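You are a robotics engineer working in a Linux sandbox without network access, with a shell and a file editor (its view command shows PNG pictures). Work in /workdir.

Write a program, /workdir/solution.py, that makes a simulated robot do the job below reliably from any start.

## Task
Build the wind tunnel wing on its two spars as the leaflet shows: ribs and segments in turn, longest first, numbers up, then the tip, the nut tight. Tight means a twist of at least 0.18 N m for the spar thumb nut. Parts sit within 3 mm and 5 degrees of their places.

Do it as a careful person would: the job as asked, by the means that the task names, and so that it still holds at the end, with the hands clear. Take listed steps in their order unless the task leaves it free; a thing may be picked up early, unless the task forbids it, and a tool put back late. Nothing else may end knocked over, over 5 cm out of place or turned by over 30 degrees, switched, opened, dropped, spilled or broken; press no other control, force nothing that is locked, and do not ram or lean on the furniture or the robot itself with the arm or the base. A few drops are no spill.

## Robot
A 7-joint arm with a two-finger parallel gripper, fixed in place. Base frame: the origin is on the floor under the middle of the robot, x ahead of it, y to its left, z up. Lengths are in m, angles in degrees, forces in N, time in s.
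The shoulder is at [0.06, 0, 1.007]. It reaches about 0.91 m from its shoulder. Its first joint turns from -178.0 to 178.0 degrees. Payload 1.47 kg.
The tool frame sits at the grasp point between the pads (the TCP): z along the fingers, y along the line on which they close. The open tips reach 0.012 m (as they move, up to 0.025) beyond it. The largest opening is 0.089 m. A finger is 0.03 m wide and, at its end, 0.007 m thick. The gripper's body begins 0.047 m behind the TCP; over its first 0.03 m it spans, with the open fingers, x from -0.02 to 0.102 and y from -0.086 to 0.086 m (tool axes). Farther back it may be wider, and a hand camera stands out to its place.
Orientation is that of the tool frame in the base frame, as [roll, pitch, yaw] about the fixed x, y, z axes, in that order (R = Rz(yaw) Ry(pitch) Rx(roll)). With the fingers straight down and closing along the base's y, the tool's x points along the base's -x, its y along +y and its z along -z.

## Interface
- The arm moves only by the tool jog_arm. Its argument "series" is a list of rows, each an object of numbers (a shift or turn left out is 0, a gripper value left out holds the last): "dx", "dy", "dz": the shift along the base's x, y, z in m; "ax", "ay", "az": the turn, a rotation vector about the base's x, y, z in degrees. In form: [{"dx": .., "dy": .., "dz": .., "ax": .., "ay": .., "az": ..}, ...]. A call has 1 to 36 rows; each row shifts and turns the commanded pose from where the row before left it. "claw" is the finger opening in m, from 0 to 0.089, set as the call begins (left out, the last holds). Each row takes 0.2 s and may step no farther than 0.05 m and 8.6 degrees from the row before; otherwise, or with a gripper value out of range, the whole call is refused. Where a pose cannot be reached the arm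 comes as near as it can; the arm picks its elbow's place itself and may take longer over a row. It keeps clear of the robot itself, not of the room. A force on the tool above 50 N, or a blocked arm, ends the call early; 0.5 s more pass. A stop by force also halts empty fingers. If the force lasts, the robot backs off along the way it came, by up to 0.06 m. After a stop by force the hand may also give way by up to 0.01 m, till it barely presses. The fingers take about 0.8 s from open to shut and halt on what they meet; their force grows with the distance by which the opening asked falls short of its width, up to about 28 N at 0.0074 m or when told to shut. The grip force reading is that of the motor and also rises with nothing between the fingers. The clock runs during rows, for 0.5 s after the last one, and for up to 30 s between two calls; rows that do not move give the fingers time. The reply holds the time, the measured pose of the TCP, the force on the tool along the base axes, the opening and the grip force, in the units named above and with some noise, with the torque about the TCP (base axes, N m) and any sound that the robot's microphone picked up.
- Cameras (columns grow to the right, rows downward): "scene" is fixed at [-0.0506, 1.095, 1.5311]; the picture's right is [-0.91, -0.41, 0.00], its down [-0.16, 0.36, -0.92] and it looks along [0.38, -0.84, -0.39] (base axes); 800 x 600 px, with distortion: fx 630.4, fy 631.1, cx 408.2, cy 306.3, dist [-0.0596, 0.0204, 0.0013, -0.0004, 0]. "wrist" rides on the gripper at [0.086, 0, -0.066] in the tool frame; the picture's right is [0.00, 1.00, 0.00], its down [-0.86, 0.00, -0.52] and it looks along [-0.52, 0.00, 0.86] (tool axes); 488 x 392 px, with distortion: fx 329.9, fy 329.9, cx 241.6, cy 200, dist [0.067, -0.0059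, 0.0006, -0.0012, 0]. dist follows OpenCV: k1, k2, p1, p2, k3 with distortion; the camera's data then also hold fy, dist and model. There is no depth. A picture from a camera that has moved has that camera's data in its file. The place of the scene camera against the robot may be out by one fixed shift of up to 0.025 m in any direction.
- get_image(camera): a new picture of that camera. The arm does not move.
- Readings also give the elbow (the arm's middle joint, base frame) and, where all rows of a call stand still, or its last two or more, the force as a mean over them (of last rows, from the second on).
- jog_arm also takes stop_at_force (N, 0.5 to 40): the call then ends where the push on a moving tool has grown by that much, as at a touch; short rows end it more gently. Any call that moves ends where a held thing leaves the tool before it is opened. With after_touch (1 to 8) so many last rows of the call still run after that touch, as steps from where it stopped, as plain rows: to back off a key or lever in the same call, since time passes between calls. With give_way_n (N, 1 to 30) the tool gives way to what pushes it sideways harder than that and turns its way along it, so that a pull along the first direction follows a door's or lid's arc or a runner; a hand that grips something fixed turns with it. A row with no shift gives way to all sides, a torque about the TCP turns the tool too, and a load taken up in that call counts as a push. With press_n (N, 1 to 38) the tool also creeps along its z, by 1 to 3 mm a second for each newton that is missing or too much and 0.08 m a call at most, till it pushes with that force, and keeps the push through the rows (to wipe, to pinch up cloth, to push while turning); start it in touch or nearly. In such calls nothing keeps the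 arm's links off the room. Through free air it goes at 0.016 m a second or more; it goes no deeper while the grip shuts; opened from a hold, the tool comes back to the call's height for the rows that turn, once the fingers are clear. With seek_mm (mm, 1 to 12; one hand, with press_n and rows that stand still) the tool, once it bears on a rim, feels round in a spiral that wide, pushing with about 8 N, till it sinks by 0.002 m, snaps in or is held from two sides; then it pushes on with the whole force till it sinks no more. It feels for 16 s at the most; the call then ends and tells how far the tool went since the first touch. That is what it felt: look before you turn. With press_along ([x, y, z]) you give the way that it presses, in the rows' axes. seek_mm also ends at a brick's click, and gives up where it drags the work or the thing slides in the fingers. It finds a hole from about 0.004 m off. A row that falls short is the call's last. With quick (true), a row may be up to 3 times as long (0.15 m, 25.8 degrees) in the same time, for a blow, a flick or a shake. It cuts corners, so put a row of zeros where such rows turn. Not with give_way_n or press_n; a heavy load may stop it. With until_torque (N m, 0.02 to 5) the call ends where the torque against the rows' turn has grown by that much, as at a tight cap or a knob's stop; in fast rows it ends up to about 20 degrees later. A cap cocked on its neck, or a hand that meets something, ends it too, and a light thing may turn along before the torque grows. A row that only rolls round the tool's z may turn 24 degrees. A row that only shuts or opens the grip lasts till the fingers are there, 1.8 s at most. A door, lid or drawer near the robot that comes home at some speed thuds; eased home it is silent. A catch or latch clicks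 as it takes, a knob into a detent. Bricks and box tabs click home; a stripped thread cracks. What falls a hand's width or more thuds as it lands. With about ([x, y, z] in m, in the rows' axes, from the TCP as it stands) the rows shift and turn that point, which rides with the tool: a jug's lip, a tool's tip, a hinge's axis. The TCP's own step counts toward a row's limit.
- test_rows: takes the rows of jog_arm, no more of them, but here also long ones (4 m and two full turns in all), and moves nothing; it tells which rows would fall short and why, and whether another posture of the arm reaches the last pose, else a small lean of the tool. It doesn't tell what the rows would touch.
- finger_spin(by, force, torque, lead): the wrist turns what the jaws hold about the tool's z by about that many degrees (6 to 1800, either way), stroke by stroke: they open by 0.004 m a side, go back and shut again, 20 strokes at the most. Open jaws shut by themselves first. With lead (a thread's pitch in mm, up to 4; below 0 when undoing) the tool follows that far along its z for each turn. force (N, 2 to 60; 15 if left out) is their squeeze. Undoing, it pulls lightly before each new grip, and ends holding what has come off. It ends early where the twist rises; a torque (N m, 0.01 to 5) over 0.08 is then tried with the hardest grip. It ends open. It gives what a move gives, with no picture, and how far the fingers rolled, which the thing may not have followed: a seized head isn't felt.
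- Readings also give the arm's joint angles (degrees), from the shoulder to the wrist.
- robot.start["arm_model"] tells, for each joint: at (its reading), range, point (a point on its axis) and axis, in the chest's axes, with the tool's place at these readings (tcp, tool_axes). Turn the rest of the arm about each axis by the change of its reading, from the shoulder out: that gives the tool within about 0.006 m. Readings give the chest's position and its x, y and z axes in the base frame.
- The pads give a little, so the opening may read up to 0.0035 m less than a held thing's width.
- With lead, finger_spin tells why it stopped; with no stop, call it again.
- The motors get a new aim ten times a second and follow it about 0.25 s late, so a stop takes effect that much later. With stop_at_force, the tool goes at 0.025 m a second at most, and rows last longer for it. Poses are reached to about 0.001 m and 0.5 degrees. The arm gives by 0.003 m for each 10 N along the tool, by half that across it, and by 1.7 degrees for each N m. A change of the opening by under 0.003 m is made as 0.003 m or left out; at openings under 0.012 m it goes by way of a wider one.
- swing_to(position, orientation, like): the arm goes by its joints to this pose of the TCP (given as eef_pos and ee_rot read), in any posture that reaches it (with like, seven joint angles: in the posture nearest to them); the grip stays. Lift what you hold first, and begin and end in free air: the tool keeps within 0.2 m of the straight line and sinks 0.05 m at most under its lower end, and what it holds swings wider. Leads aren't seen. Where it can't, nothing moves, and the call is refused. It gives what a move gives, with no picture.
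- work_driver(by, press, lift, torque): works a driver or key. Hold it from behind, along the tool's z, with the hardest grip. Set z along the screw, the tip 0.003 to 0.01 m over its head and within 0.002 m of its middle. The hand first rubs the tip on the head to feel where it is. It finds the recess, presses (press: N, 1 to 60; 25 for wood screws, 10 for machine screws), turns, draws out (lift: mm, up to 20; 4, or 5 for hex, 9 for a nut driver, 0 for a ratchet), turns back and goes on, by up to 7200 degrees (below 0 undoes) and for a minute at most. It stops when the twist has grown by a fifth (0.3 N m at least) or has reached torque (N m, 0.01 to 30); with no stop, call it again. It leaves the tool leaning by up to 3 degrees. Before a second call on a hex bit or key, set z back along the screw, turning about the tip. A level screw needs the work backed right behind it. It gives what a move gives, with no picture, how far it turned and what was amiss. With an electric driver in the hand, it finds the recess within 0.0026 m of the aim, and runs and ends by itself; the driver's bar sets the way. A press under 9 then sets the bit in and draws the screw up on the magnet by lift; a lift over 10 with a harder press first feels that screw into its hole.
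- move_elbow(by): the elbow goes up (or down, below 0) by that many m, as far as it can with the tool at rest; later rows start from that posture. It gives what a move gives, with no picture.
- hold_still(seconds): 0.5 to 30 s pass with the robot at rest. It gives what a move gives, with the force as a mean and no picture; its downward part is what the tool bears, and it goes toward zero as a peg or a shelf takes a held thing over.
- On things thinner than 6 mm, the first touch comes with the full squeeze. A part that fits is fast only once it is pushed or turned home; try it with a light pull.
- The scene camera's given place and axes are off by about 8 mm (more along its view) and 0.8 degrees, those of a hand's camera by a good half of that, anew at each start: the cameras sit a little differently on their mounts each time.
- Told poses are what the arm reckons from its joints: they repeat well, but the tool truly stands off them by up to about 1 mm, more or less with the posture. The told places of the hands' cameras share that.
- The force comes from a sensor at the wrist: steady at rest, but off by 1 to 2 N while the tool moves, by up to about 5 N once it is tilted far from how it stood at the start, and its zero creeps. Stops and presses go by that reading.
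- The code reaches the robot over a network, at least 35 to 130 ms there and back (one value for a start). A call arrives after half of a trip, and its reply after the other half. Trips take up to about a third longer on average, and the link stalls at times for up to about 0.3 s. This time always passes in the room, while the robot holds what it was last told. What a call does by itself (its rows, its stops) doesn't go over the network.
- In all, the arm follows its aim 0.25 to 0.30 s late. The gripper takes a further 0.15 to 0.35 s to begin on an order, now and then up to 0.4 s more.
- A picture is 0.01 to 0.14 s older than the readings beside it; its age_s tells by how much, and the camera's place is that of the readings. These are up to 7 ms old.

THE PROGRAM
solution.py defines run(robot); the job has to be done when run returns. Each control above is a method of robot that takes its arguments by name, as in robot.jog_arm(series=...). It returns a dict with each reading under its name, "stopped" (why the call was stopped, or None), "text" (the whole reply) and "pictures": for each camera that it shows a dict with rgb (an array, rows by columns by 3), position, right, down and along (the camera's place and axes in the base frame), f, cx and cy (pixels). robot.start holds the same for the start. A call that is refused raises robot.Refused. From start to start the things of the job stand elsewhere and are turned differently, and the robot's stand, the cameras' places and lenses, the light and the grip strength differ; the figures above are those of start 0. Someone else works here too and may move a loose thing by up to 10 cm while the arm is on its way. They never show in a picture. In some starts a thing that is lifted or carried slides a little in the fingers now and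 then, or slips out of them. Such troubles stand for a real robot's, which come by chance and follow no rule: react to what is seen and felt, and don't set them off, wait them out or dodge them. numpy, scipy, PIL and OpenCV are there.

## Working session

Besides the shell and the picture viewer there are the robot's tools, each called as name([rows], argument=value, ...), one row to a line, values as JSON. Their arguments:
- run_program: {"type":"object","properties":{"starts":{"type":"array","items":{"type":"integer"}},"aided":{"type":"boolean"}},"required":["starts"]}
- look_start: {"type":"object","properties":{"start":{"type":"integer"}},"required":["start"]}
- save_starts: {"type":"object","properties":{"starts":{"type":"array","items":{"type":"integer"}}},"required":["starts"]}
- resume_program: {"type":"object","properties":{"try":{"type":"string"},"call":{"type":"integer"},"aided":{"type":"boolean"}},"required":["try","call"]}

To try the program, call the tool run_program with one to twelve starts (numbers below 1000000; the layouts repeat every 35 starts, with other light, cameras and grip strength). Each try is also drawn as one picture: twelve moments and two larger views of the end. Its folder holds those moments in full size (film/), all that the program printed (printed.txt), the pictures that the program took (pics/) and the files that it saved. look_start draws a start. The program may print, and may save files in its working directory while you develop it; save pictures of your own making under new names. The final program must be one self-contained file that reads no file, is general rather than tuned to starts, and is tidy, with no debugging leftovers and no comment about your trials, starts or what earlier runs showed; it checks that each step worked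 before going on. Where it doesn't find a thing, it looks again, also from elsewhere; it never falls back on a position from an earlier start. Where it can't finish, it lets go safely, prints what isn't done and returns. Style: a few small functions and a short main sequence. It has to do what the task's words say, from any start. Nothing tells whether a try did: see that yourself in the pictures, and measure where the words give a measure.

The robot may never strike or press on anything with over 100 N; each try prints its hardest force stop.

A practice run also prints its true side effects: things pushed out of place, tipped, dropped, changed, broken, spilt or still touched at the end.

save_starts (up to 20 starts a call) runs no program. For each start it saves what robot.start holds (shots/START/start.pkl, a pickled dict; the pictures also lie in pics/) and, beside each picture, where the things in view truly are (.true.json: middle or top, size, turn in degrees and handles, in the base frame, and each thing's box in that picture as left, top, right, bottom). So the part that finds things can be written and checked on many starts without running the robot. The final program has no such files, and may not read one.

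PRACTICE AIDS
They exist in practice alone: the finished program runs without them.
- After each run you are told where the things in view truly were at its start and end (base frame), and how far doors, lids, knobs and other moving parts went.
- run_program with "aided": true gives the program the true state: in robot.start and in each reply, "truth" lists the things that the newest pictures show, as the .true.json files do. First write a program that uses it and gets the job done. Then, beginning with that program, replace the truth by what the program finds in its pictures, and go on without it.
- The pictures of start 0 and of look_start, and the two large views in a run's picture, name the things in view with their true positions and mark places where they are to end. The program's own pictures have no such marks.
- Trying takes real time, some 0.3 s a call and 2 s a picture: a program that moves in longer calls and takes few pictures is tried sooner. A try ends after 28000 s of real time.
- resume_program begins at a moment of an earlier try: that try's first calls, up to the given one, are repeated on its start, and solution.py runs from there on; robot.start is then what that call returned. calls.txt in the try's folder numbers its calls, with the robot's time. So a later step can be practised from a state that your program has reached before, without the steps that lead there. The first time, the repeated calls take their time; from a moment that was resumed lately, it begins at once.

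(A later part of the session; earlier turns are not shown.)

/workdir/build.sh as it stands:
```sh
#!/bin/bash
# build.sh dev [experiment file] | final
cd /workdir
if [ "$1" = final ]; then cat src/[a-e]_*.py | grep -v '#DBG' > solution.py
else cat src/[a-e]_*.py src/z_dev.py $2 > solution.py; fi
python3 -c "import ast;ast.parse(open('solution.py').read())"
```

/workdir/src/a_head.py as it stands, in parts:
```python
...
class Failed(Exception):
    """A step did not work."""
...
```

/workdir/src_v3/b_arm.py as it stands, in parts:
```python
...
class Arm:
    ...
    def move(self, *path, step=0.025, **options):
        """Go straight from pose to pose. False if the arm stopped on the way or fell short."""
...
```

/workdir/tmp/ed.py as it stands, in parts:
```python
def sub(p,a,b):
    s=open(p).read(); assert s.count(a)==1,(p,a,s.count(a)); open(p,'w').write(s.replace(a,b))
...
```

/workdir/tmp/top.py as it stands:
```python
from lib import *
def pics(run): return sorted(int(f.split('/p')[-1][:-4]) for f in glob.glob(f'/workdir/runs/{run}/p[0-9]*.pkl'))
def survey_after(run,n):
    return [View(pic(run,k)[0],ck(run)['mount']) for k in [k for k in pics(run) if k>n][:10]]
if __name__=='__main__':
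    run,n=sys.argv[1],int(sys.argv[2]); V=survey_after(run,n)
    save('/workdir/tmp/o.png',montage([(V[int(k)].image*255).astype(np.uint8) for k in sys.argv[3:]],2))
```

```bash
cd /workdir && cat src/c_vision.py
```

```text
# ---------------------------------------------------------------- shapes

def airfoil(chord):
    u = (1 - np.cos(np.linspace(0, np.pi, 19))) / 2
    naca = 0.2969 * np.sqrt(u) - 0.126 * u - 0.3516 * u ** 2 + 0.2843 * u ** 3 - 0.1036 * u ** 4
    half = 1.095 * chord * naca + 0.0006 * u
    return np.c_[(np.r_[u, u[::-1]] - 0.28) * chord, np.r_[-half, half[::-1]]]


def circle(radius, x=0.0):
    angle = np.linspace(0, 2 * np.pi, 17)
    return np.c_[x + radius * np.cos(angle), radius * np.sin(angle)]


def rectangle(x0, x1, half_width):
    return np.array([[x0, -half_width], [x1, -half_width], [x1, half_width], [x0, half_width], [x0, -half_width]])


def width(part):
    return part.chord if part is NUT else 0.22 * part.chord


def middle(part):
    return np.array([0 if part is NUT else 0.22 * part.chord, 0, part.height / 2])


def outline(part, top=False):
    chord = part.top_chord if top else part.chord
    return circle(chord / 2) if part is NUT else airfoil(chord)


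def edges_of(line, z, fractions=(0.17, 0.5, 0.83)):
    """Rows of point and direction along a level line that has the material on its left."""
    a, b = np.c_[line[:-1], np.full(len(line) - 1, z)], np.c_[line[1:], np.full(len(line) - 1, z)]
    return np.concatenate([np.c_[a + (b - a) * f, unit(b - a)] for f in fractions])


@lru_cache(None)
def edge_model(part):
    """The edges of the top face, of the foot and of the holes."""
    holes = [circle(0.0032)] if part is NUT else [circle(0.0035), circle(0.003, SPAR_GAP)]
    return (edges_of(outline(part, top=True), part.height), edges_of(outline(part), 0),
            np.concatenate([edges_of(hole[::-1], part.height, [0]) for hole in holes]))


def body(part, T):
    return apply(T, np.concatenate(edge_model(part)[:2])[:, :3])


def silhouette(part, T, view, inner=False):
    """The edges between a face that the camera sees and one that it does not; with inner, all that it sees."""
    top, foot, _ = edge_model(part)
    eye = apply(inv(T), view.camera[:3, 3])
    if part.colour == 'wood':    # a rib's dark walls hide its lower edge
        return top if eye[2] > 0 else foot
    up, shows = (top - foot)[:, :3], np.logical_or if inner else np.logical_xor
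    wall = np.sum(unit(np.cross(foot[:, 3:], up)) * unit(eye - foot[:, :3]), 1) > 0.02
    ends = [i for i in range(len(wall) // 3) if wall[i] != wall[i - 1] and abs(unit(eye)[2]) < 0.6]
    sides = [[np.r_[foot[i, :3] + s * up[i], unit(up[i])] for s in np.linspace(0.1, 0.9, 6)] for i in ends]
    return np.concatenate([top[shows(wall, eye[2] > part.height)], foot[shows(wall, eye[2] < 0)], *sides])


def hole_edges(part, T, view):
    """The rims of the holes on the face that is turned to the camera, if any is."""
    facing = unit(apply(inv(T), view.camera[:3, 3]))[2]
    return (edge_model(part)[2] - [0, 0, part.height * (facing < 0), 0, 0, 0])[:None if abs(facing) > 0.4 else 0]


def ways_to_lie(part, T, rolls):
    """Poses on the table or the rails under the part at T, either way round and rolled by these angles."""
    level = min((TABLE, RAILS), key=lambda z: abs(z - body(part, T)[:, 2].min()))
    for roll in rolls:
        centre = *apply(T, middle(part))[:2], level + (width(part) if roll % 180 else part.height) / 2
        for yaw in (0, 180) if part is not NUT else range(0, 180, 30 if roll else 180):
            yield pose(centre, heading(T[:, 0]) + yaw, roll=roll) @ pose(-middle(part))


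def spar_edges(T, view):
    """Both flanks of both spars, as far as the view shows them; T stands at the front spar's shoulder."""
    eye = apply(inv(T), view.camera[:3, 3])
    edges = []
    for (x, radius), side in product([(0, 0.003), (SPAR_GAP, 0.0025)], (1, -1)):
        flank = [x, 0, 0] + side * radius * unit(np.cross(eye - [x, 0, 0], [0, 0, 1]))
        edges += [np.r_[flank - [0, 0, depth], 0, 0, side] for depth in np.linspace(0.008, 0.17, 50)]
    edges = np.array(edges)
    return edges[view.unhidden(view.project(T, edges[:, :3]))]


# ---------------------------------------------------------------- pictures

class View:
    """A picture of the wrist camera; mount is how the camera truly sits against its told place."""

    def __init__(self, picture, mount=np.eye(4)):
        self.image = picture['rgb'].astype(np.float32) / 255
        self.camera = camera_pose(picture) @ mount
        self.focal = np.array([picture['f'], picture['fy']])
        self.centre = np.array([picture['cx'], picture['cy']])
        self.distortion = picture['dist'][:4]

    def project(self, T, points):
        local = apply(inv(self.camera) @ T, points)
        x, y = np.clip(local[:, :2] / np.maximum(local[:, 2:], 1e-3), -2, 2).T
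        k1, k2, p1, p2 = self.distortion
        r = x * x + y * y
        gain = 1 + k1 * r + k2 * r * r
        return np.c_[x * gain + 2 * p1 * x * y + p2 * (r + 2 * x * x),
                     y * gain + p1 * (r + 2 * y * y) + 2 * p2 * x * y] * self.focal + self.centre

    def inside(self, pixels):
        return np.all((pixels > 4) & (pixels < np.array(self.image.shape[1::-1]) - 5), 1)

    def unhidden(self, pixels):
        """Inside the picture and not behind the open fingers."""
        right, down = ((pixels - self.centre) / self.focal).T
        return self.inside(pixels) & ((down < 0.17) | (abs(right) < 0.33))

    @cached_property
    def masks(self):
        """Where the picture shows each colour, once it is white-balanced on the table top."""
        image = cv2.GaussianBlur(self.image, (0, 0), 0.8)
        hue, saturation, _ = cv2.split(cv2.cvtColor(image, cv2.COLOR_RGB2HSV))
        green = (hue > 85) & (hue < 190) & (saturation > 0.12)
        gain = TABLE_COLOUR / np.median(image[green], 0) if green.sum() > 2000 else np.ones(3)
        image = np.float32(np.minimum(image * gain / gain.min(), 1))
        hue, saturation, value = cv2.split(cv2.cvtColor(image, cv2.COLOR_RGB2HSV))
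        table = np.percentile(value[green], 70) if green.sum() > 2000 else 0.6
        return {'green': green,
                'wood': (hue > 28) & (hue < 70) & (saturation > 0.1) & (saturation < 0.58) & (value > 0.85 * table),
                'orange': (hue > 11) & (hue < 50) & (saturation > 0.48),
                'red': ((hue < 11) | (hue > 335)) & (saturation > 0.15) & (value > 0.2),
                'white': (saturation < 0.13) & (value > 1.02 * table),
                'black': (value < 0.4 * table) | (~green & (saturation < 0.3) & (value < 0.75 * table))}

    def find_edges(self, pixels, normals, span):
        """Offset and strength of the best edge within span pixels along each normal."""
        steps = np.arange(-span - 2, span + 2.01, 0.25)
        grid = (pixels[:, None] + steps[:, None] * normals[:, None]).astype(np.float32)
        profile = cv2.remap(self.image, grid[..., 0], grid[..., 1], cv2.INTER_CUBIC)
        slope = 4 * norm(gaussian_filter1d(profile, 2.4, axis=1, order=1), axis=2)
        peaks = (slope[:, 8:-8] >= slope[:, 7:-9]) & (slope[:, 8:-8] >= slope[:, 9:-7])
        score = peaks * (np.sqrt(slope) * np.exp(-0.5 * (steps / span) ** 2))[:, 8:-8]
        row, best = np.arange(len(pixels)), score.argmax(1) + 8
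        a, b, c = slope[row, best - 1], slope[row, best], slope[row, best + 1]
        offset = steps[best] + 0.125 * np.clip((a - c) / (a - 2 * b + c - 1e-9), -1, 1)
        return offset, np.clip(b / 0.06, 0, 1) * peaks.any(1) * self.inside(pixels)


def fit(scene, spreads, spans):
    """Lay model edges on those in the pictures. scene(x) lists (view, pose, edges); x starts at 0, give or take spreads.

    Returns x and the share of the model that lies on an edge. One more unknown takes up the glow around bright things.
    """
    prior = np.diag(1 / np.square(np.r_[spreads, 0.3]))
    x = np.zeros(len(prior))

    def misses(x):
        return x[-1] + np.concatenate([np.sum((view.project(T, points) - targets) * normals, 1)
                                       for (view, T, _), (points, targets, normals) in zip(scene(x[:-1]), found)])

    for span in spans:
        found, strength, inside = [], [], 0
        for view, T, edges in scene(x[:-1]):
            pixels = view.project(T, edges[:, :3])
            normals = unit(view.project(T, edges[:, :3] + 1e-4 * edges[:, 3:]) - pixels) @ [[0, -1], [1, 0]]
            offset, weight = view.find_edges(pixels, normals, span)
            found.append((edges[:, :3], pixels + offset[:, None] * normals, normals))
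            strength, inside = np.r_[strength, weight], inside + view.inside(pixels).sum()
        miss = misses(x)
        J = np.transpose([(misses(x + 0.01 * e) - miss) / 0.01 for e in np.eye(len(x))])
        for _ in range(4):
            weight = strength / (1 + (miss / max(0.4, span / 4)) ** 2)
            x = x - np.linalg.solve(J.T @ (J * weight[:, None]) + prior, J.T @ (weight * miss) + prior @ x)
            miss = misses(x)
    return x[:-1], np.sum(strength * np.exp(-(miss / 0.7) ** 2)) / max(inside, len(miss) / 2)


def fit_shape(T, sights, spreads, spans):
    x, share = fit(lambda x: [(view, T @ nudge(x), edges) for view, edges in sights], spreads, spans)
    return T @ nudge(x), share


def best(fits):
    return max(fits, key=lambda found: found[1], default=(None, 0))


def fit_part(part, T, views, spreads=FLAT, reach=12):
    """The part's pose near T, first by all its edges and then by its silhouette and holes."""
    spans = (reach, reach * 2 // 3, reach // 2, reach // 3)
    spreads = (*spreads[:5], 1e-3) if part is NUT else spreads
    T, _ = fit_shape(T, [(view, silhouette(part, T, view, inner=True)) for view in views], spreads, spans)
    return fit_shape(T, [(view, np.r_[silhouette(part, T, view), hole_edges(part, T, view)]) for view in views], spreads, (3, 2, 2))


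def fit_flat(part, T, views, reach=12):
    return best(fit_part(part, way, views, FLAT, reach) for way in ways_to_lie(part, T, [0]))


def fit_lying(part, T, views, reach=12):
    """The pose of a part that lies near T: flat, unless it fits clearly better askew, on its side or upside down."""
    def refit(way):
        return fit_part(part, fit_part(part, way, views, ASKEW, reach)[0], views, ASKEW, 6)

    flat = fit_flat(part, T, views, reach)
    if flat[1] > 0.75:
        return flat
    rolls = {'wood': [0], 'red': [0, 90]}.get(part.colour, [0, 90, -90, 180])    # ribs and nut are alike on both faces
    askew, other = refit(T), best(map(refit, ways_to_lie(part, T, rolls)))
    found = other if other[1] > askew[1] + 0.06 else askew
    return found if found[1] > max(flat[1] + 0.1, 0.65) else flat


def fit_held(part, T, view):
    """The pose of a part in the hand, which may have slid or swung between the pads."""
    spreads, fits = (5, 1, 3, 2, 5, 2), []
    for dx, pitch in sorted(product((0, -8, 8), (0, 8, -8, 16, -16, 24, -24, 32)), key=norm):
        fits.append(fit_part(part, T @ nudge([dx, 0, 0, 0, pitch, 0]), [view], spreads, 18))
        if fits[-1][1] > 0.8:
            break
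    return best(fits)


def colour_share(part, T, view, colour):
    """How much of the part's top face has this colour."""
    line = 0.7 * outline(part, top=True)
    pixels = view.project(T, np.c_[line, np.full(len(line), part.height)])
    return view.masks[colour][tuple(np.int32(pixels[view.inside(pixels)].T[::-1]))].mean()


def shows_number(part, T, view):
    """Whether there is dark print between the holes of the part's top face."""
    pixels = view.project(T, list(product(np.linspace(0.008, 0.023, 30), np.linspace(-0.003, 0.003, 9), [part.height])))
    dark, light = np.percentile(cv2.remap(view.image.sum(2), np.float32([pixels]), None, cv2.INTER_LINEAR), [5, 80])
    return dark < 0.8 * light


def showing(part, T, views):
    """The views that show all of the part, the nearest first; failing that, those that show much of it."""
    shares = {view: view.unhidden(view.project(T, edge_model(part)[0][:, :3])).mean() for view in views}
    chosen = [view for view in views if shares[view] == 1] or [view for view in views if shares[view] > 0.4]
    return sorted(chosen, key=lambda view: norm((view.camera - T)[:3, 3]))


CELL = 0.003
GRID = np.stack(np.meshgrid(np.arange(0.2, 1.0, CELL), np.arange(-0.8, 0.7, CELL), [0.0]), -1)[:, :, 0]


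def colour_map(views, colour, z):
    """For each cell of the grid at height z, the share of the views that show that colour there."""
    hits = seen = 0
    for view in views:
        pixels = view.project(pose((0, 0, z)), GRID.reshape(-1, 3)).astype(np.float32)
        visible = view.unhidden(pixels).reshape(GRID.shape[:2])
        hits += visible * cv2.remap(np.float32(view.masks[colour]), pixels.reshape(*visible.shape, 2), None, cv2.INTER_LINEAR)
        seen += visible
    return cv2.GaussianBlur(np.float32(hits / np.maximum(seen, 1)), (0, 0), 1.2)


def matches(colours, shape, z, yaws):
    """Poses and their scores, the best first, where the shape is filled with the colour and its surroundings are not."""
    centre = (shape.min(0) + shape.max(0)) / 2
    radius = int(norm(shape - centre, axis=1).max() / CELL) + 6
    scores = []
    for yaw in yaws:
        filled = np.zeros((2 * radius + 1,) * 2, np.uint8)
        cv2.fillPoly(filled, [np.int32(16 * ((shape - centre) @ pose(yaw=yaw)[:2, :2].T / CELL + radius))], 1, shift=4)
        around = cv2.dilate(filled, np.ones((7, 7))) - filled
        scores.append(cv2.filter2D(colours, -1, filled / filled.sum() - around / around.sum()))
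    score, turn = np.max(scores, 0), np.argmax(scores, 0)
    while score.max() > 0.2:
        cell = np.unravel_index(score.argmax(), score.shape)
        T = pose(GRID[cell] + [0, 0, z], yaws[turn[cell]])
        yield T @ pose((*-centre, 0)), score[cell]
        score[norm(apply(inv(T), GRID)[..., :2] / (0.6 * np.ptp(shape, axis=0) + 0.008), axis=2) < 1] = 0


def find_parts(parts, views, area=1, jointly=4):
    """Where these parts lie, as far as the views show them. Each spot goes to the part that fits it best."""
    def free(part, T):
        return part not in places and all(norm((apply(T, middle(part)) - apply(P, middle(other)))[:2]) > 0.018
                                          for other, P in places.items())

    def allot(fits, least):
        for part, T, share, _ in sorted(fits, key=lambda found: -found[2] - found[3] / 2):
            if share > least and free(part, T):
                places[part] = T
                print(part.name, round(share,2), [round(float(np.degrees(np.arccos(min(1,T[2,2])))))], end='; ') #DBG

    spots, places = [], {}
    for colour in {part.colour for part in parts}:
        kin, z = [part for part in parts if part.colour == colour], RAILS if colour == 'wood' else TABLE
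        colours = colour_map(views, colour, z + kin[0].height / 2) * area
        for part in kin:
            found = islice(matches(colours, outline(part), z, range(0, 360, 360 if part is NUT else 5)), len(kin) + 3)
            spots += [(part, T, score, showing(part, T, views)[:jointly]) for T, score in found if showing(part, T, views)]
    allot([(part, *fit_flat(part, T, seeing, 9), score) for part, T, score, seeing in spots], 0.7)
    if jointly > 1:
        allot([(part, *fit_lying(part, lifted_to(T, z), seeing, 9), score)
               for part, T, score, seeing in spots if free(part, T) for z in (TABLE, RAILS)], 0.5)
    return places


def calibrate(things, spreads):
    """The camera's offset that makes all views agree, and the poses that follow. things: (pose, [(view, edges)])."""
    def places(x):
        return [T @ nudge([dx, dy, 0, 0, 0, turn]) for (T, _), (dx, dy, turn) in zip(things, x[6:].reshape(-1, 3))]

    def scene(x):
        back = inv(nudge(x[:6]))
        return [(view, view.camera @ back @ inv(view.camera) @ T, edges)
                for T, (_, sights) in zip(places(x), things) for view, edges in sights]

    x, share = fit(scene, list(spreads) + [10] * 3 * len(things), (12, 8, 5, 3, 2, 2))
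    print('mount',x[:6].round(2),share.round(2)) #DBG
    return nudge(x[:6]), places(x), share


def find_spars(views):
    """The spars stand on a white strip that lies across the robot's front, the round nose to the left."""
    strip = rectangle(-0.053, 0.118, 0.024)
    fits = []
    for T, _ in islice(matches(colour_map(views, 'white', SEAT), strip, SEAT, range(-120, -59, 2)), 4):
        edges = edges_of(strip, 0, np.linspace(0.1, 0.9, 12))
        seeing = [view for view in views if view.unhidden(view.project(T, edges[:, :3])).mean() > 0.8]
        if seeing:
            T, _ = fit_shape(T, [(view, edges) for view in seeing], FLAT, (8, 5, 3, 2))
            T = lifted_to(T, SHOULDER)
            fits.append(fit_shape(T, [(view, spar_edges(T, view)) for view in seeing], FLAT, (8, 5, 3, 2, 2)))
    T, share = best(fits)
    return T if share > 0.6 else None


def table_corners(views):
    """The lowest and the highest x and y of the green table top."""
    return np.percentile(GRID[colour_map(views, 'green', TABLE) > 0.7][:, :2], [0.5, 99.5], axis=0)


def find_leaflet(views):
    """Points on the face of the leaflet, which leans back from its foot, and the cells of the grid that it leaves free."""
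    found = matches(colour_map(views, 'white', TABLE), rectangle(0, 0.1, 0.21), TABLE, range(-20, 21, 2))
    foot, _ = next(found, (pose((2, 0, 0)), 0))
    face = [(0.25 * z - 0.01, y, z) for y, z in product(np.linspace(-0.24, 0.24, 33), np.linspace(0, 0.28, 20))]
    cells = apply(inv(foot), GRID)
    return apply(foot, face), (cells[..., 0] < 0.005) | (abs(cells[..., 1]) > 0.23)
```

```bash
cd /workdir && cat src/d_plan.py
```

```text
# ---------------------------------------------------------------- grips

def seat_of(part):
    """The height of the part's foot in the finished wing."""
    return SEAT + sum(below.height for below in PARTS[:(PARTS + [NUT]).index(part)])


def pinch(centre, gap, lowest, yaw, tilt, lean):
    """The tool's pose for taking something by its centre, with the finger tips down at the height lowest."""
    G = hand_pose((0, 0, 0), yaw, tilt, lean)
    length = np.sqrt(0.055 ** 2 - (gap / 2 - 0.009) ** 2) - 0.030
    tips = apply(G, list(product((-0.015, 0.015), (-gap / 2 - 0.007, gap / 2 + 0.007), [length])))
    z = lowest - tips[:, 2].min()
    return shifted(G, centre[0] - tips[:, 0].mean(), centre[1] + (z - centre[2]) * G[1, 2] / G[2, 2], z)


def grip(part, T, yaw, tilt, lean, aft=0):
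    """The tool's pose in the frame of a part that lies at T, with the finger tips as low as they can go."""
    x, lowest = (0 if part is NUT else 0.006 + aft / 1000), min(0.0015, part.height / 8)
    if part.colour == 'wood' and abs(T[2, 3] - RAILS) < 0.001 and not aft:    # the tips dip in between the rails
        x, lowest = middle(part)[0] - 0.008, -0.008
    return pinch((x, 0, part.height / 2), width(part), lowest, yaw, tilt, lean)


def grips(part, T):
    """All grips that will lift the part, the most upright and central first."""
    tilt, lean = (12, 6) if part.colour == 'wood' else (30, 21)
    slants = product((0, 180), range(-tilt, tilt + 1, 6), range(-lean, lean + 1, 3), (0, 15, -15, 30))
    return (grip(part, T, *s) for s in sorted(slants, key=lambda s: np.abs(s) @ [1 / 40, 1, 3, 0.8]))


def nut_frame(spars, G, z, angle):
    """The nut on the front spar, turned so that the camera of the hand that holds it points angle off the outward line."""
    return pose((*spars[:2, 3], z), bearing(spars) + angle - heading(G[:, 0]))


def nut_grips(T, spars):
    """Grips on the nut at T that are tilted enough for the arm to reach through a whole stroke on the spar."""
    slanted = [grip(NUT, T, 180, -tilt, 0) for tilt in range(0, 37, 3)]
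    return [pose(yaw=bearing(T) - heading(T[:, 0]) + yaw) @ G for G in slanted for yaw in (0, 45, -45, 90, -90, 135, -135)
            if all(reach_left(nut_frame(spars, G, HOVER if angle > 0 else SPAR_TOP, angle) @ G) > REACH_MARGIN
                   for angle in (STROKE, -STROKE))]


def hand_boxes(opening):
    """Boxes in the tool frame that hold the hand, each as its lowest and highest corner."""
    side = opening / 2
    return np.array([[[x0, -y, z0], [x1, y, z1]] for x0, x1, y, z0, z1 in (
        (-0.017, 0.017, side + 0.009, 0.000, 0.025),            # finger tips
        (-0.019, 0.019, side + 0.020, -0.020, 0.000),           # fingers
        (-0.018, 0.018, side + 0.038, -0.045, -0.020),          # links
        (-0.015, 0.015, 0.061 + 0.64 * side, -0.080, -0.035),   # knuckles
        (-0.028, 0.028, 0.057, -0.100, -0.045),                 # body
        (-0.060, 0.042, 0.054, -0.190, -0.076),                 # upper body
        (0.000, 0.106, 0.022, -0.135, -0.054),                  # camera
        (-0.060, 0.060, 0.060, -0.320, -0.190))])               # wrist


def lowest_point(T, boxes):
    return T[2, 3] + (boxes * T[2, :3]).min(1).sum(1).min()


def is_clear(T, boxes, obstacles):
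    """Whether boxes that ride on T stay off the table and the obstacle points."""
    local = apply(inv(T), obstacles)[:, None]
    return lowest_point(T, boxes) > TABLE - 0.006 and not np.all((local > boxes[:, 0]) & (local < boxes[:, 1]), 2).any()


def has_room(path, boxes, obstacles):
    return all(reach_left(T) > REACH_MARGIN and is_clear(T, boxes, obstacles) for T in path)


def can_carry(path, part, G, obstacles):
    load = np.percentile(body(part, np.eye(4)), [0, 100], axis=0) + [[-0.015], [0.015]]
    return has_room(path, hand_boxes(width(part)), obstacles) and all(is_clear(T @ inv(G), load[None], obstacles) for T in path)


def righting_turns(T):
    """Rotations that take a part at T far enough to fall on its foot."""
    if T[2, 2] < -0.5:
        return [120 * T[:3, 1], -120 * T[:3, 1]]
    return [2 / 3 * np.degrees(np.arccos(min(T[2, 2], 1))) * unit(np.cross(T[:3, 2], [0, 0, 1]))]


def handholds(part, T):
    """Grip, gap and turn for all ways to move a part that lies badly, first those with little slant and a short drop."""
    along = heading(T[:, 2] if part is NUT and abs(T[2, 2]) < 0.7 else T[:, 0])
    options = []
    for yaw, x in [(0, 0), (90, 0)] if part is NUT else product([0], np.linspace(-0.4, 0.4, 9) * part.chord):
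        level = pose(apply(T, middle(part)), along + yaw) @ pose((x, 0, 0))
        points = apply(inv(level), body(part, T))
        low, high = np.percentile(points[abs(points[:, 0]) < 0.015], [0, 100], axis=0)
        gap, depth = high[1] - low[1], min(0.87 * (high - low)[2], 0.021)
        boxes = hand_boxes(gap + 0.010)
        for back, tilt, lean, turn in product((0, 180), range(-60, 41, 10), range(-18, 19, 9), righting_turns(T)):
            tool = level @ pinch((0, *(low + high)[1:] / 2), gap, high[2] - depth, back, tilt, lean)
            release, G = turned(tool, turn), inv(T) @ tool
            drop = max(body(part, release @ inv(G))[:, 2].min() - lowest_point(release, boxes), 0)
            if (gap + 0.017) * abs(tool[2, 1]) < depth - 0.003 and is_clear(tool, boxes[4:], body(part, T)):
                options.append((tool[2, 2] + release[2, 2] + abs(lean) / 300 + 20 * drop + 3 * abs(x), G, gap, turn))
    return [option[1:] for option in sorted(options, key=lambda option: option[0])]
```

```bash
cd /workdir && cat src/e_job.py src/z_dev.py
```

```text
# ---------------------------------------------------------------- the job

def survey_poses(turn=0):
    """An arc over the table and back, looking from either side; each turn takes other standpoints."""
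    arcs = [(b, -1) for b in (44, 21, -2, -25, -46)] + [(b, 1) for b in (-54, -33, -11, 11, 33)]
    radius, offset = (0.46, 0.40, 0.52)[turn % 3], (0, -8, 8, 4)[turn % 4]
    return [hand_pose(SHOULDER_JOINT + apply(pose(yaw=b + offset), (radius, 0, 0.093)), b + offset + 90 * side, -15, -10 * side)
            for b, side in arcs]


class Job:
    def __init__(self, robot):
        self.arm = Arm(robot)
        self.mount = self.close_mount = np.eye(4)    # the camera's offset, as found from above and at the spars
        self.spars = self.table = self.area = None
        self.leaflet = self.rack = np.zeros((0, 3))
        self.todo = PARTS + [NUT]
        self.places = {}       # where the loose parts lie
        self.misses = 0        # how often the next part has been sought in vain
        self.last_pick = None  # where the part in the hand lay, and the tool's pose there
        self.gap = np.inf      # how wide it is between the pads

    def look(self):
        return View(self.arm.picture(), self.close_mount)

    def rise(self):
        if self.arm.goal[2, 3] < TRAVEL_HEIGHT - 0.005 and not self.arm.move(*way_up(self.arm.goal)):
            raise Failed('the way up is blocked')

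    def swing(self, T):
        self.rise()
        if abs(bearing(T) - bearing(self.arm.goal)) > 70:
            self.arm.swing(survey_poses()[2])
        if not self.arm.swing(T):
            raise Failed('the arm does not get there')

    def survey(self, turn):
        pictures = []
        for T in survey_poses(turn):
            self.swing(T)
            pictures.append(self.arm.picture())
        return pictures

    def get_bearings(self, turn):
        """Calibrate the camera on the ribs, then find everything."""
        pictures = self.survey(turn)
        for _ in range(2):
            views = [View(picture, self.mount) for picture in pictures]
            ribs = find_parts(PARTS[:-1:2], views, jointly=1)
            if len(ribs) < 3:
                raise Failed('the ribs are not to be seen')
            things = [(T, [(view, edge_model(rib)[0]) for view in showing(rib, T, views)]) for rib, T in ribs.items()]
            self.mount = self.close_mount = self.mount @ calibrate(things, (4, 4, 4, 0.6, 0.6, 0.6))[0]
        views = [View(picture, self.mount) for picture in pictures]
        self.spars, self.table, (self.leaflet, beside) = find_spars(views), table_corners(views), find_leaflet(views)
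        if self.spars is None:
            raise Failed('the spars are not to be seen')
        on_table = np.all((GRID[..., :2] > self.table[0] - 0.06) & (GRID[..., :2] < self.table[1] + 0.06), 2)
        self.area = on_table & beside & (norm((GRID - self.spars[:3, 3])[..., :2], axis=2) > 0.025)
        self.rack = np.concatenate([apply(T, edges_of(rectangle(-0.06, 0.06, 0.03) + middle(rib)[:2], 0)[:, :3])
                                    for rib, T in ribs.items()])
        self.places = find_parts(self.todo, views, self.area)

    def measure_spars(self):
        """Look at the spars from both ends of the stand, close to the poses in which the parts go on."""
        views = []
        for yaw, x in (0, -0.055), (180, 0.085):
            poses = [within_reach(self.spars @ pose((x, y, 0.065), roll=5) @ hand_pose((0, 0, 0), yaw, 6))
                     for y in (-0.09, -0.03, 0.03)]
            self.swing(within_reach(lifted_to(poses[0], TRAVEL_HEIGHT)))
            for T in poses:
                self.arm.move(T)
                views.append(self.look())
        things = [(self.spars, [(view, spar_edges(self.spars, view)) for view in views])]
        offset, (self.spars,), share = calibrate(things, (0.5, 0.5, 0.5, 0.1, 0.1, 0.1))
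        log('spars', self.spars[:3, 3], heading(self.spars[:, 0]), share) #DBG
        if share < 0.6:
            raise Failed('the spars are not where they seemed to be')
        self.close_mount = self.mount @ offset

    def prepare(self):
        for turn in range(4):
            try:
                self.get_bearings(turn)
                return self.measure_spars()
            except Failed as trouble:
                print(f'Looking again: {trouble}.')
        raise Failed('the work cannot be made out')

    def obstacles(self, but):
        spars = [(x + dx, dy, -depth) for x, dx, dy, depth in
                 product((0, SPAR_GAP), (-0.008, 0.008), (-0.008, 0.008), np.arange(-0.022, 0.19, 0.01))]
        plate = edges_of(rectangle(-0.063, 0.128, 0.063), 0.742 - SHOULDER, np.linspace(0, 1, 20))[:, :3]
        places = {**self.places, **{part: lifted_to(self.spars, seat_of(part)) for part in PARTS if part not in self.todo}}
        parts = [apply(T, edge_model(part)[0][:, :3]) for part, T in places.items() if part is not but]
        return np.concatenate([apply(self.spars, np.r_[spars, plate]), self.leaflet, *parts])

    def locate(self, part):
        if part not in self.places:
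            self.arm.claw(OPEN)
            views = [View(picture, self.mount) for picture in self.survey(self.misses)]
            self.places = find_parts(self.todo, views, self.area)
        self.misses = 0 if part in self.places else self.misses + 1
        if self.misses:
            raise Failed('it is not to be seen')
        return self.places.pop(part)

    def lift(self, tool):
        """Poses from a grip up to the carrying height, away from the table's edge."""
        inwards = np.clip(tool[:2, 3], self.table[0] + 0.06, self.table[1] - 0.06) - tool[:2, 3]
        return [shifted(tool, z=0.028), shifted(tool, *inwards, LIFT)]

    def can_take(self, tool, gap, obstacles):
        path = [tool, shifted(tool, z=LIFT), *self.lift(tool), *way_up(tool)]
        return abs(wrist_roll(tool)) < 160 and has_room(path, hand_boxes(gap + 0.010), obstacles)

    def recognise(self, part, expected):
        """The part's pose from close by, provided that no part of a similar size fits the picture better."""
        view = self.look()
        T, share = fit_lying(part, expected, [view])
        rivals = [fit_part(other, T @ pose(middle(part) - middle(other)), [view])[1] for other in self.todo
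                  if other is not part and other.colour == part.colour and abs(other.chord - part.chord) < 0.01]
        log('seen', part.name, T[:3, 3], heading(T[:, 0]), share, np.round(rivals, 2)); T[2, 2] < 0.99999 and log('askew', turn_between(pose(yaw=heading(T[:, 0])), T).round(1)) #DBG
        if share < max(rivals + [0.55]):
            raise Failed('it is no longer where it was')
        if part in PARTS[1::2] and T[2, 2] > 0.85 and not shows_number(part, T, view):
            T = next(ways_to_lie(part, expected, [180]))
        if norm(turn_between(expected, T)) > 30:
            self.places[part] = T
            raise Failed('it does not lie as it seemed to')
        return T

    def holds(self):
        return abs(self.arm.reply['opening'] - self.gap) < 0.006 and self.arm.reply['grasp_force'] > 5

    def take(self, part, T, G, gap):
        """Come down on the part, looking twice on the way, then grip and lift it."""
        log('GRIP', part.name, turn_between(hand_pose((0, 0, 0), heading(-(T @ G)[:, 0])), T @ G).round(), round(wrist_roll(T @ G))) #DBG
        arm, path = self.arm, way_up(T @ G)
        self.swing(path[-1])
        arm.move(*path[::-1], claw=gap + 0.010)
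        for height in (0.03, 0):
            T = self.recognise(part, T)
            if not arm.move(shifted(T @ G, z=height), step=0.025 if height else 0.004, stop_at_force=4):
                arm.move(shifted(arm.pose, z=0.001))
        if (arm.pose - T @ G)[2, 3] > max(0.011, part.height - 0.006):
            raise Failed('something is in the way of the fingers')
        self.last_pick, self.gap = (T, arm.goal), gap
        arm.claw(0)
        if not (self.holds() and arm.move(*self.lift(arm.goal)) and self.holds()):
            raise Failed('the grip did not hold')

    def pick(self, part):
        """Take the part in a grip that suits the spars. Returns the grip."""
        for _ in range(3):
            T, obstacles = self.locate(part), self.obstacles(part)
            for G in [] if T[2, 2] < 0.85 else nut_grips(T, self.spars) if part is NUT else grips(part, T):
                if self.can_take(T @ G, width(part), obstacles):
                    self.take(part, T, G, width(part))
                    return G
            self.set_right(part, T)
        raise Failed('it does not lie so that it can be put on')

    def open_ground(self, part):
        """Points of the table within easy reach, first those farthest from all things and from the edge."""
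        cells = GRID[::8, ::8][self.area[::8, ::8]][:, :2]
        cells = cells[abs(norm(cells - SHOULDER_JOINT[:2], axis=1) - 0.57) < 0.15]
        things = KDTree(np.r_[self.obstacles(part), self.rack][:, :2]).query(cells)[0]
        return cells[np.argsort(-np.c_[things, cells - self.table[0], self.table[1] - cells].min(1))[:40]]

    def release_pose(self, part, T, G, boxes):
        """The tool's pose that sets the part down on open ground, slanted like T, with the hand pointing sideways."""
        obstacles, centred = self.obstacles(part), shifted(T, *-apply(T, middle(part)))
        height = TABLE - min(body(part, centred)[:, 2].min(), lowest_point(centred @ G, boxes))
        for cell in self.open_ground(part):
            tools = [pose((*cell, height), yaw) @ centred @ G for yaw in range(0, 360, 20)]
            for tool in sorted(tools, key=lambda tool: abs(tool[:2, 2] @ unit(cell) - 0.15) + abs(wrist_roll(tool)) / 600):
                path = [tool, tool @ pose((0, 0, -0.05)), shifted(tool, z=LIFT)]
                if abs(wrist_roll(tool)) < 140 and has_room(path, boxes, obstacles):
                    return tool
        raise Failed('there is no room to set it down')

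    def set_right(self, part, T):
        """Move a part that lies badly to open ground and let it go there so that it comes to rest on its foot."""
        arm, obstacles = self.arm, self.obstacles(part)
        G, gap, turn = next((hold for hold in handholds(part, T) if self.can_take(T @ hold[0], hold[1], obstacles)), [None] * 3)
        if G is None:
            raise Failed('no grip reaches it')
        release = self.release_pose(part, turned(T, turn), G, hand_boxes(gap + 0.010))
        log('\nRIGHT', T[:3, 3], T[2, 2], gap * 1000, turn.round(), release[:3, 3], release[:3, 2].round(2), round(wrist_roll(release))) #DBG
        self.take(part, T, G, gap)
        self.rise()
        self.carry(part, G, shifted(release, z=0.03))
        arm.move(shifted(release, z=-0.003), step=0.004, stop_at_force=3)
        arm.move(shifted(arm.pose, z=0.003))
        arm.claw(gap + 0.010)
        arm.move(arm.goal @ pose((0, 0, -0.05)), step=0.008)
        self.rise()

    def put_back(self, part):
        """Lay a part that is still in the hand down where it came from, and lift the hand clear."""
        arm = self.arm
        if self.holds():
            T, tool = self.last_pick
            out, back = way_up(arm.goal), way_up(tool)[::-1]
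            if arm.move(*out) and arm.move(*arm.crossing(out[-1], back[0]), *back, shifted(tool, z=0.028)):
                self.places[part] = T
            arm.move(lifted_to(arm.goal, tool[2, 3]), step=0.004, stop_at_force=4)
        arm.claw(width(part) + 0.012)
        self.rise()

    def bare_spot(self, part, G, goal):
        """A pose like goal beside the stand, over as bare a piece of the table as there is."""
        obstacles = self.obstacles(part)
        things = KDTree(np.r_[obstacles, self.rack][:, :2])
        spots = [shifted(goal, *radius * pose(yaw=180 + angle)[:2, 0])
                 for radius, angle in product((0.15, 0.19), (0, 15, -15, 30, -30, 45, -45, 60, -60))]
        spots.sort(key=lambda T: -min(0.04, things.query(body(part, T)[:, :2])[0].min()))
        return next((T for T in spots if can_carry([lifted_to(T, z) @ G for z in np.linspace(0.81, HOVER, 5)], part, G, obstacles)),
                    shifted(goal, x=-0.15))

    def carry(self, part, G, tool):
        """Take the held part across, low over the table if the way is free, and then straight up or down to this pose."""
        arm = self.arm
        path = arm.crossing(arm.goal, lifted_to(tool, arm.goal[2, 3]))
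        if not can_carry(path, part, G, self.obstacles(part)):
            path = way_up(arm.goal)
            path += arm.crossing(path[-1], lifted_to(tool, TRAVEL_HEIGHT))
            log('high road') #DBG
        if not arm.move(*path, tool):
            raise Failed('it was lost or held up on the way')

    def bring(self, part, G, goal):
        """Carry the part to the stand and look at how it sits in the hand. Returns the true grip."""
        arm = self.arm
        self.carry(part, G, lifted_to(self.bare_spot(part, G, goal), HOVER) @ G)
        view = self.look()
        tool = view.camera @ inv(np.mean(arm.cameras, 0) @ self.close_mount)
        T, share = fit_held(part, tool @ inv(G), view)
        D = G @ inv(tool) @ T; log('held', part.name, (D[:3, 3] * 1000).round(1), turn_between(np.eye(4), D).round(1), share) #DBG
        if share < 0.5 or not self.holds():
            raise Failed('it is not in the hand as it should be')
        return inv(T) @ tool

    def on_spars(self, part, G, z):
        """The tool's pose with the held part's foot at height z on the spars, leaning only if the reach demands it."""
        if part is NUT:
            return within_reach(nut_frame(self.spars, G, z, STROKE) @ G)
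        pivot = np.clip(SPAR_TOP - z, 0, part.height) / 2
        poses = [lifted_to(self.spars, z + pivot) @ pose(roll=roll) @ shifted(G, z=-pivot) for roll in np.arange(0, 12, 0.25)]
        return next((T for T in poses if reach_left(T) > REACH_MARGIN), poses[-1])

    def feel(self, radius):
        """Press lightly on what blocks the part, spiral round and wag its tail, so that it drops over the spar."""
        start, axis = shifted(self.arm.goal, z=-0.0015), pose(self.spars[:3, 3])
        self.arm.move(*[axis @ pose(radius * s * np.array([np.cos(19 * s), np.sin(19 * s), 0]), 1200 * radius * np.sin(4 * np.pi * s))
                        @ inv(axis) @ start for s in np.linspace(0, 1, 33)], start)

    def slip_on(self, part, G, heights):
        """Put the held part over the spars, height by height, feeling for the way. Returns the grip as felt."""
        arm = self.arm
        hover = self.on_spars(part, G, HOVER)
        if not (arm.move(lifted_to(arm.goal, hover[2, 3]), hover) and arm.move(self.on_spars(part, G, SPAR_TOP + 0.003), step=0.006)):
            raise Failed('it did not get over the spars')
        zero, _ = arm.rest()
        for z in heights:
            for radius in (0.0015, 0.002, 0.003, 0.004, None):
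                arm.move(self.on_spars(part, G, z), step=0.0015, stop_at_force=3)
                push = (arm.rest()[0] - zero) * [1, 1, 0]
                log('hole', round(1000 * (arm.pose @ inv(G))[2, 3], 1), push[:2].round(1), ((arm.pose - arm.goal)[:2, 3] * 1000).round(1)) #DBG
                if norm(push) > 0.8:    # yield to the spars
                    aside = min(norm(push) / 3000 + 0.0002, 0.0015) * unit(push)
                    G = shifted(G, *aside @ (arm.pose @ inv(G))[:3, :3])
                    arm.move(shifted(arm.goal, *aside))
                    log('yield', (aside[:2] * 1000).round(1)) #DBG
                if not self.holds() or (arm.pose @ inv(G))[2, 3] < z + 0.004:
                    break
                log('BLOCKED', round(1000 * (arm.pose @ inv(G))[2, 3], 1)) #DBG
                if radius is None:
                    arm.move(self.on_spars(part, G, SPAR_TOP), hover)
                    raise Failed('it does not go onto the spars')
                self.feel(radius)
            if not self.holds():
                break
        return G

    def slide_down(self, part, G, start):
        """Follow the spars down towards the part's seat for as long as the hand's body clears them."""
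        lowest, obstacles = seat_of(part) + (0.010 if part.colour == 'wood' else 0.001), self.obstacles(part)
        path = [self.on_spars(part, G, z) for z in np.arange(start, lowest, -0.004)]
        self.arm.move(*takewhile(lambda T: has_room([T], hand_boxes(0)[4:], obstacles), path), stop_at_force=6)

    def thread(self, part):
        """Put the part over both spars, lower it as far as the hand can go, and let it slide to its seat."""
        arm = self.arm
        G = self.bring(part, self.pick(part), self.spars)
        G = self.slip_on(part, G, (SPAR_TOP - 0.009, SHOULDER - 0.007))
        if self.holds():
            self.slide_down(part, G, SHOULDER - 0.008)
        release = lifted_to(self.spars, (arm.pose @ inv(G))[2, 3])
        arm.claw(width(part) + 0.012)
        arm.move(self.on_spars(part, G, SHOULDER), self.on_spars(part, G, HOVER))
        view = self.look()
        T, share = fit_part(part, release, [view], (0.5, 0.5, 8, 0.3, 4, 1))
        log('release', round(1000 * release[2, 3]), round(1000 * T[2, 3]), share) #DBG
        if share > 0.55 and T[2, 3] > seat_of(part) + 0.012:
            log('HANGS') #DBG
            G = grip(part, self.spars, 0 if G[0, 0] < 0 else 180, 0, 0) @ pose((0, 0, -part.height))
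            arm.move(self.on_spars(part, G, HOVER), claw=0.013)
            self.slide_down(part, G, SPAR_TOP)
            arm.move(self.on_spars(part, G, SHOULDER), self.on_spars(part, G, HOVER), claw=OPEN)
            view = self.look()
        if not self.seated(part, view):
            raise Failed('it is not on the wing')

    def seated(self, part, view):
        """Whether the top of the wing has the part's colour and, for the parts near enough to tell, its height."""
        seat = lifted_to(self.spars, seat_of(part))
        T, share = fit_part(part, seat, [view], (0.5, 0.5, 5, 0.3, 0.3, 1))
        below = (PARTS + [NUT])[(PARTS + [NUT]).index(part) - 1].colour if part is not PARTS[0] else 'white'
        log('seated', part.name, round((T - seat)[2, 3] * 1000, 1), share, colour_share(part, seat, view, part.colour), colour_share(part, seat, view, below)) #DBG
        if part in (PARTS[-1], NUT):
            return share > 0.45 and abs(T - seat)[2, 3] < 0.003
        return colour_share(part, seat, view, part.colour) > colour_share(part, seat, view, below)

    def regrip(self, arc):
        """Take the nut anew at the start of the arc. Returns what the twist reads with the fingers open."""
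        arm = self.arm
        arm.claw(0.037)
        arm.move(arc[len(arc) // 2], arc[0])
        _, zero = arm.rest()
        arm.claw(0)
        if not self.holds():
            raise Failed('it is not on the spar')
        return zero

    def binds(self, arc):
        """Run the nut down by one stroke and tell whether it has begun to bind."""
        zero = self.regrip(arc)
        bound = not self.arm.move(*arc[::2], until_torque=TIGHT / 1.5) or self.arm.rest()[1] - zero > TIGHT / 1.5
        log('stroke', 0, self.arm.reply['wrist_torque'][2] - zero, round(norm(self.arm.reply['contact_force']), 1)) #DBG
        return bound

    def tighten(self, arc):
        """Turn the nut in small steps until it is well tight or the fingers begin to slip. Returns the twist it bore."""
        zero, peak = self.regrip(arc), -np.inf
        for T in arc:
            self.arm.move(T)
            twist = self.arm.rest()[1]
            log('stroke', 0, twist - zero, 'step') #DBG
            peak = max(peak, twist)
            if twist - zero > 1.6 * TIGHT or (peak - zero > TIGHT and twist < peak - 0.06):
                break
        self.arm.claw(0.037)
        log('borne', peak - self.arm.reply['wrist_torque'][2]) #DBG
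        return peak - np.mean([self.arm.rest()[1] for _ in range(3)])

    def screw_on(self):
        """Set the nut on the front spar and turn it down until it is tight."""
        arm, G = self.arm, self.pick(NUT)
        felt = self.slip_on(NUT, self.bring(NUT, G, nut_frame(self.spars, G, HOVER, STROKE)), [SPAR_TOP - 0.008])
        z = (arm.pose @ inv(felt))[2, 3]
        log('thread at', round(z * 1000, 1)) #DBG
        checkpoint(self) #DBG
        arcs = ([nut_frame(self.spars, G, max(z - THREAD_PITCH * (2 * STROKE * n + turn) / 360, seat_of(NUT)), STROKE - turn) @ G
                 for turn in np.arange(0, 2 * STROKE + 1, 2.5)] for n in range(50))
        tight = any(self.binds(arc) and self.tighten(arc) > TIGHT for arc in arcs)
        arm.claw(0.05)
        log() #DBG
        if not (tight and self.seated(NUT, self.look())):
            raise Failed('it is not down tight on the tip')

    def fit_on(self, part):
        for _ in range(ATTEMPTS):
            try:
                self.screw_on() if part is NUT else self.thread(part)
                self.todo.remove(part)
                checkpoint(self) #DBG
                return
            except Failed as trouble:
                print(f'{part.name}: {trouble}')
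                self.put_back(part)
        raise Failed(f'{part.name} could not be put on')


def run(robot):
    job = Job(robot)
    try:
        job.prepare()
        checkpoint(job) #DBG
        for part in PARTS + [NUT]:
            job.fit_on(part)
        job.rise()
    except Failed as trouble:
        print(f'Stopped: {trouble}. Not done: {", ".join(part.name for part in job.todo)}.')


import pickle, traceback
np.set_printoptions(precision=4, suppress=True, linewidth=200)
_LOG = open('log.txt', 'w'); _N = [0]; _print = print
def log(*a, **k):
    _print(*[round(float(x), 2) if isinstance(x, (float, np.floating)) else x for x in a], file=_LOG, flush=True, **k)
def print(*a, **k):
    log(*a, **k)
    if 'end' not in k and not str(a[0]).startswith('mount'): _print(*a, **k)
def checkpoint(job):
    log('CHECKPOINT', _N[0])
    d = {k: v for k, v in job.__dict__.items() if k != 'arm'}; d['cameras'] = job.arm.cameras
    d['todo'] = [p.name for p in d['todo']]
    for k in ('places',): d[k] = {p.name: T for p, T in d[k].items()}
    pickle.dump((d, job.arm.goal, job.arm.robot.start['arm_model']), open(f'ck{_N[0]}.pkl', 'wb'))
def restore(robot, path):
    d, goal, model = pickle.load(open(path, 'rb')); by = {p.name: p for p in PARTS + [NUT]}
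    robot.start = dict(robot.start, arm_model=model); _N[0] = int(path.split('ck')[-1][:-4])
    job = Job(robot); job.__dict__.update(d); job.arm.goal = goal; job.arm.cameras = d.get('cameras', [])
    job.todo = [by[n] for n in d['todo']]
    for k in ('places',): setattr(job, k, {by[n]: T for n, T in d[k].items()})
    return job
class Spy:
    def __init__(s, r): s.r = r; s.start = r.start; s.Refused = r.Refused; s.last = None
    def __getattr__(s, name):
        def call(**k):
            r = getattr(s.r, name)(**k); _N[0] += 1
            if name == 'get_image':
                log(f'  {_N[0]} picture'); pickle.dump((r['pictures'][k['camera']], {a: r[a] for a in ('eef_pos', 'ee_rot', 'opening')} if 'eef_pos' in r else s.last), open(f'p{_N[0]}.pkl', 'wb'))
            else:
                s.last = {a: b for a, b in r.items() if a not in ('pictures', 'text')}
                extra = {a: r[a] for a in r if a not in s.start and a not in ('stopped', 'text', 'pictures', 'truth') and not a.startswith(('joints allow', 'mean', 'force, mean'))}
                log(f'  {_N[0]} {name[:4]}', len(k.get('series', [])), 't', r['t'], np.round(r['eef_pos'], 4).tolist(), 'F', r['contact_force'], 'T', r['wrist_torque'], 'op', round(r['opening'] * 1000, 1), r['grasp_force'], 'q', np.round(r['joint angles']).astype(int).tolist(), r['stopped'] or '', extra or '')
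            return r
        return call
_run = run
def run(robot):
    try:
        (globals().get('experiment') or _run)(Spy(robot))
    except Exception:
        print(traceback.format_exc()[-900:])
```

```bash
cd /workdir && cp -r src src_v4 && cat tmp/ed.py && python3 - <<'E'
import sys; sys.path.insert(0,'tmp')
from ed import *
sub(E, "return abs(self.arm.reply['opening'] - self.gap) < 0.006 and self.arm.reply['grasp_force'] > 5",
       "return 0.6 * self.gap < self.arm.reply['opening'] < self.gap + 0.006 and self.arm.reply['grasp_force'] > 5")
sub(E, """        arm.move(*path[::-1], claw=gap + 0.010)
""", """        if not arm.move(*path[::-1], claw=gap + 0.010):
            raise Failed('the arm does not get there')
""")
E
./build.sh dev; cd tmp && cat evalfind.py | head -40; ls ../runs
```

```text
def sub(p,a,b):
    s=open(p).read(); assert s.count(a)==1,(p,a,s.count(a)); open(p,'w').write(s.replace(a,b))
def between(p,a,b,new):
    s=open(p).read(); i=s.index(a); j=s.index(b,i); open(p,'w').write(s[:i]+new+s[j:])
A,B,C,D,E=['/workdir/src/'+n for n in ('a_head.py','b_arm.py','c_vision.py','d_plan.py','e_job.py')]
import os; os.environ['OMP_NUM_THREADS']=os.environ['OPENBLAS_NUM_THREADS']='1'
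from top import *
import multiprocessing as mp
cv2.setNumThreads(1)
NAMES={}
for i,o in enumerate('first second third fourth fifth sixth seventh'.split()):
    NAMES[f'{o} wing rib']=PARTS[2*i]; NAMES[f'{o} wing segment']=PARTS[2*i+1]
NAMES['wing tip']=PARTS[-1]; NAMES['spar thumb nut']=NUT
RUNS=[r.split('/')[-1] for r in sorted(glob.glob('/workdir/runs/0[2-9]*_start*')) if glob.glob(r+'/ck*.pkl') and len(glob.glob(r+'/p[0-9]*.pkl'))>=16 and pics(r.split('/')[-1])[0]<5]
def area_of(V,spars):
    _,area=find_leaflet(V); table=table_corners(V)
    return area & (norm((GRID-spars[:3,3])[...,:2],axis=2)>0.025) & np.all((GRID[...,:2]>table[0]-0.06)&(GRID[...,:2]<table[1]+0.06),2)
def smount(run):
    c=ck(run)
    if 'close_mount' in c: return c['mount']
    import re
    L=[l for l in open(f'/workdir/runs/{run}/log.txt') if 'mount [' in l][:2]; M=np.eye(4)
    for l in L: M=M@nudge([float(x) for x in re.search(r'mount \[(.*?)\]',l).group(1).split()])
    return M
def one(run):
    c=ck(run); M=smount(run); V=[View(pic(run,k)[0],M) for k in pics(run)[:10]]
    area=area_of(V,c['spars'])
    t=time.time(); P=find_parts(PARTS+[NUT],V,area); t=time.time()-t
    tr=truth(int(run.split('start')[1])%35); out=[]
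    for n,p in NAMES.items():
        if p not in P: out.append(p.name+' MISSING'); continue
        if n not in tr: continue
        d=norm(apply(P[p],middle(p))-tr[n]['centre'])*1000; a=0 if p is NUT else (heading(P[p][:,0])-tr[n]['yaw']+180)%360-180
        tilt=np.degrees(np.arccos(min(1,P[p][2,2])))
        if d>5 or abs(a)>4 or tilt>1: out.append(f'{p.name} d{d:.0f} a{a:.0f} t{tilt:.0f}')
    S=find_spars(V); out.append("" if S is not None and norm((S-c["spars"])[:2,3])<0.004 else "SPARS")
    return run,round(t),out
if __name__=='__main__':
    with mp.Pool(2) as pool:
        for r in pool.imap(one,[r for r in RUNS if len(sys.argv)<2 or any(a in r for a in sys.argv[1:])]): print(*r,flush=True)
002_start1
004_start0
005_start0
006_start2
007_start2
008_start2
009_start2
010_start2
011_start2
012_start0
012_start16
012_start2
012_start24
012_start26
012_start31
013_start2
014_start2
015_start2
016_start2
017_start2
018_start2
019_start2
020_start2
021_start2
022_start2
023_start0
023_start16
023_start29
023_start31
024_start105
024_start134
024_start136
025_start0
026_start29
027_start141
027_start154
027_start162
027_start164
027_start169
027_start170
028_start29
029_start210
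029_start211
029_start213
029_start214
029_start215
029_start218
029_start224
029_start226
029_start241
029_start243
030_start215
031_start215
032_start215
033_start215
034_start215
```

```bash
cd /workdir && grep -a -l 'out of reach' runs/02[79]*/log.txt runs/03*/log.txt; grep -a 'out of reach' runs/02[79]*/log.txt runs/03*/log.txt | cut -c1-330 | head; cd tmp && timeout 500 python3 evalfind.py 029_ 2>&1 | sed 's/.*; //' | tail -12
```

```text
runs/030_start215/log.txt
runs/030_start215/log.txt:  160 jog_ 36 t 314.8 [0.5864, -0.3304, 0.8411] F [-2.7, 0.5, 0.0] T [-0.01, -0.05, 0.11] op 31.2 24.2 q [-31, 27, -2, 127, 175, 51, -175]  {'out of reach, approached as far as the arm can': 'row 9 (row 9: joint 5, 7 at its end (1 is at the shoulder); short by 0.002 m and 4.0 degrees)'}
runs/030_start215/log.txt:  211 jog_ 36 t 418.7 [0.5564, 0.326, 0.8492] F [-1.0, 0.0, 0.0] T [-0.03, -0.03, -0.1] op 33.5 24.0 q [85, 34, -49, 134, -176, 53, 175]  {'out of reach, approached as far as the arm can': 'row 12 (row 12: joint 5, 7 at its end (1 is at the shoulder); short by 0.003 m and 3.0 degrees)'}
runs/030_start215/log.txt:  212 jog_ 12 t 419.9 [0.5551, 0.3274, 0.8785] F [-0.9, -0.1, 0.0] T [-0.04, -0.02, -0.1] op 33.5 23.9 q [91, 32, -55, 134, -175, 48, 175]  {'out of reach, approached as far as the arm can': 'row 2 (row 2: joint 5, 7 at its end (1 is at the shoulder); short by 0.011 m and 1.0 degrees)'}
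"""

The above exception was the direct cause of the following exception:

Traceback (most recent call last):
  File "/workdir/tmp/evalfind.py", line 35, in <module>
    for r in pool.imap(one,[r for r in RUNS if len(sys.argv)<2 or any(a in r for a in sys.argv[1:])]): print(*r,flush=True)
             ~~~~~~~~~^^^^^^^^^^^^^^^^^^^^^^^^^^^^^^^^^^^^^^^^^^^^^^^^^^^^^^^^^^^^^^^^^^^^^^^^^^^^^^^
cv2.error: OpenCV(4.12.0) /io/opencv/modules/imgproc/src/imgwarp.cpp:1703: error: (-215:Assertion failed) !_map1.empty() in function 'remap'
```

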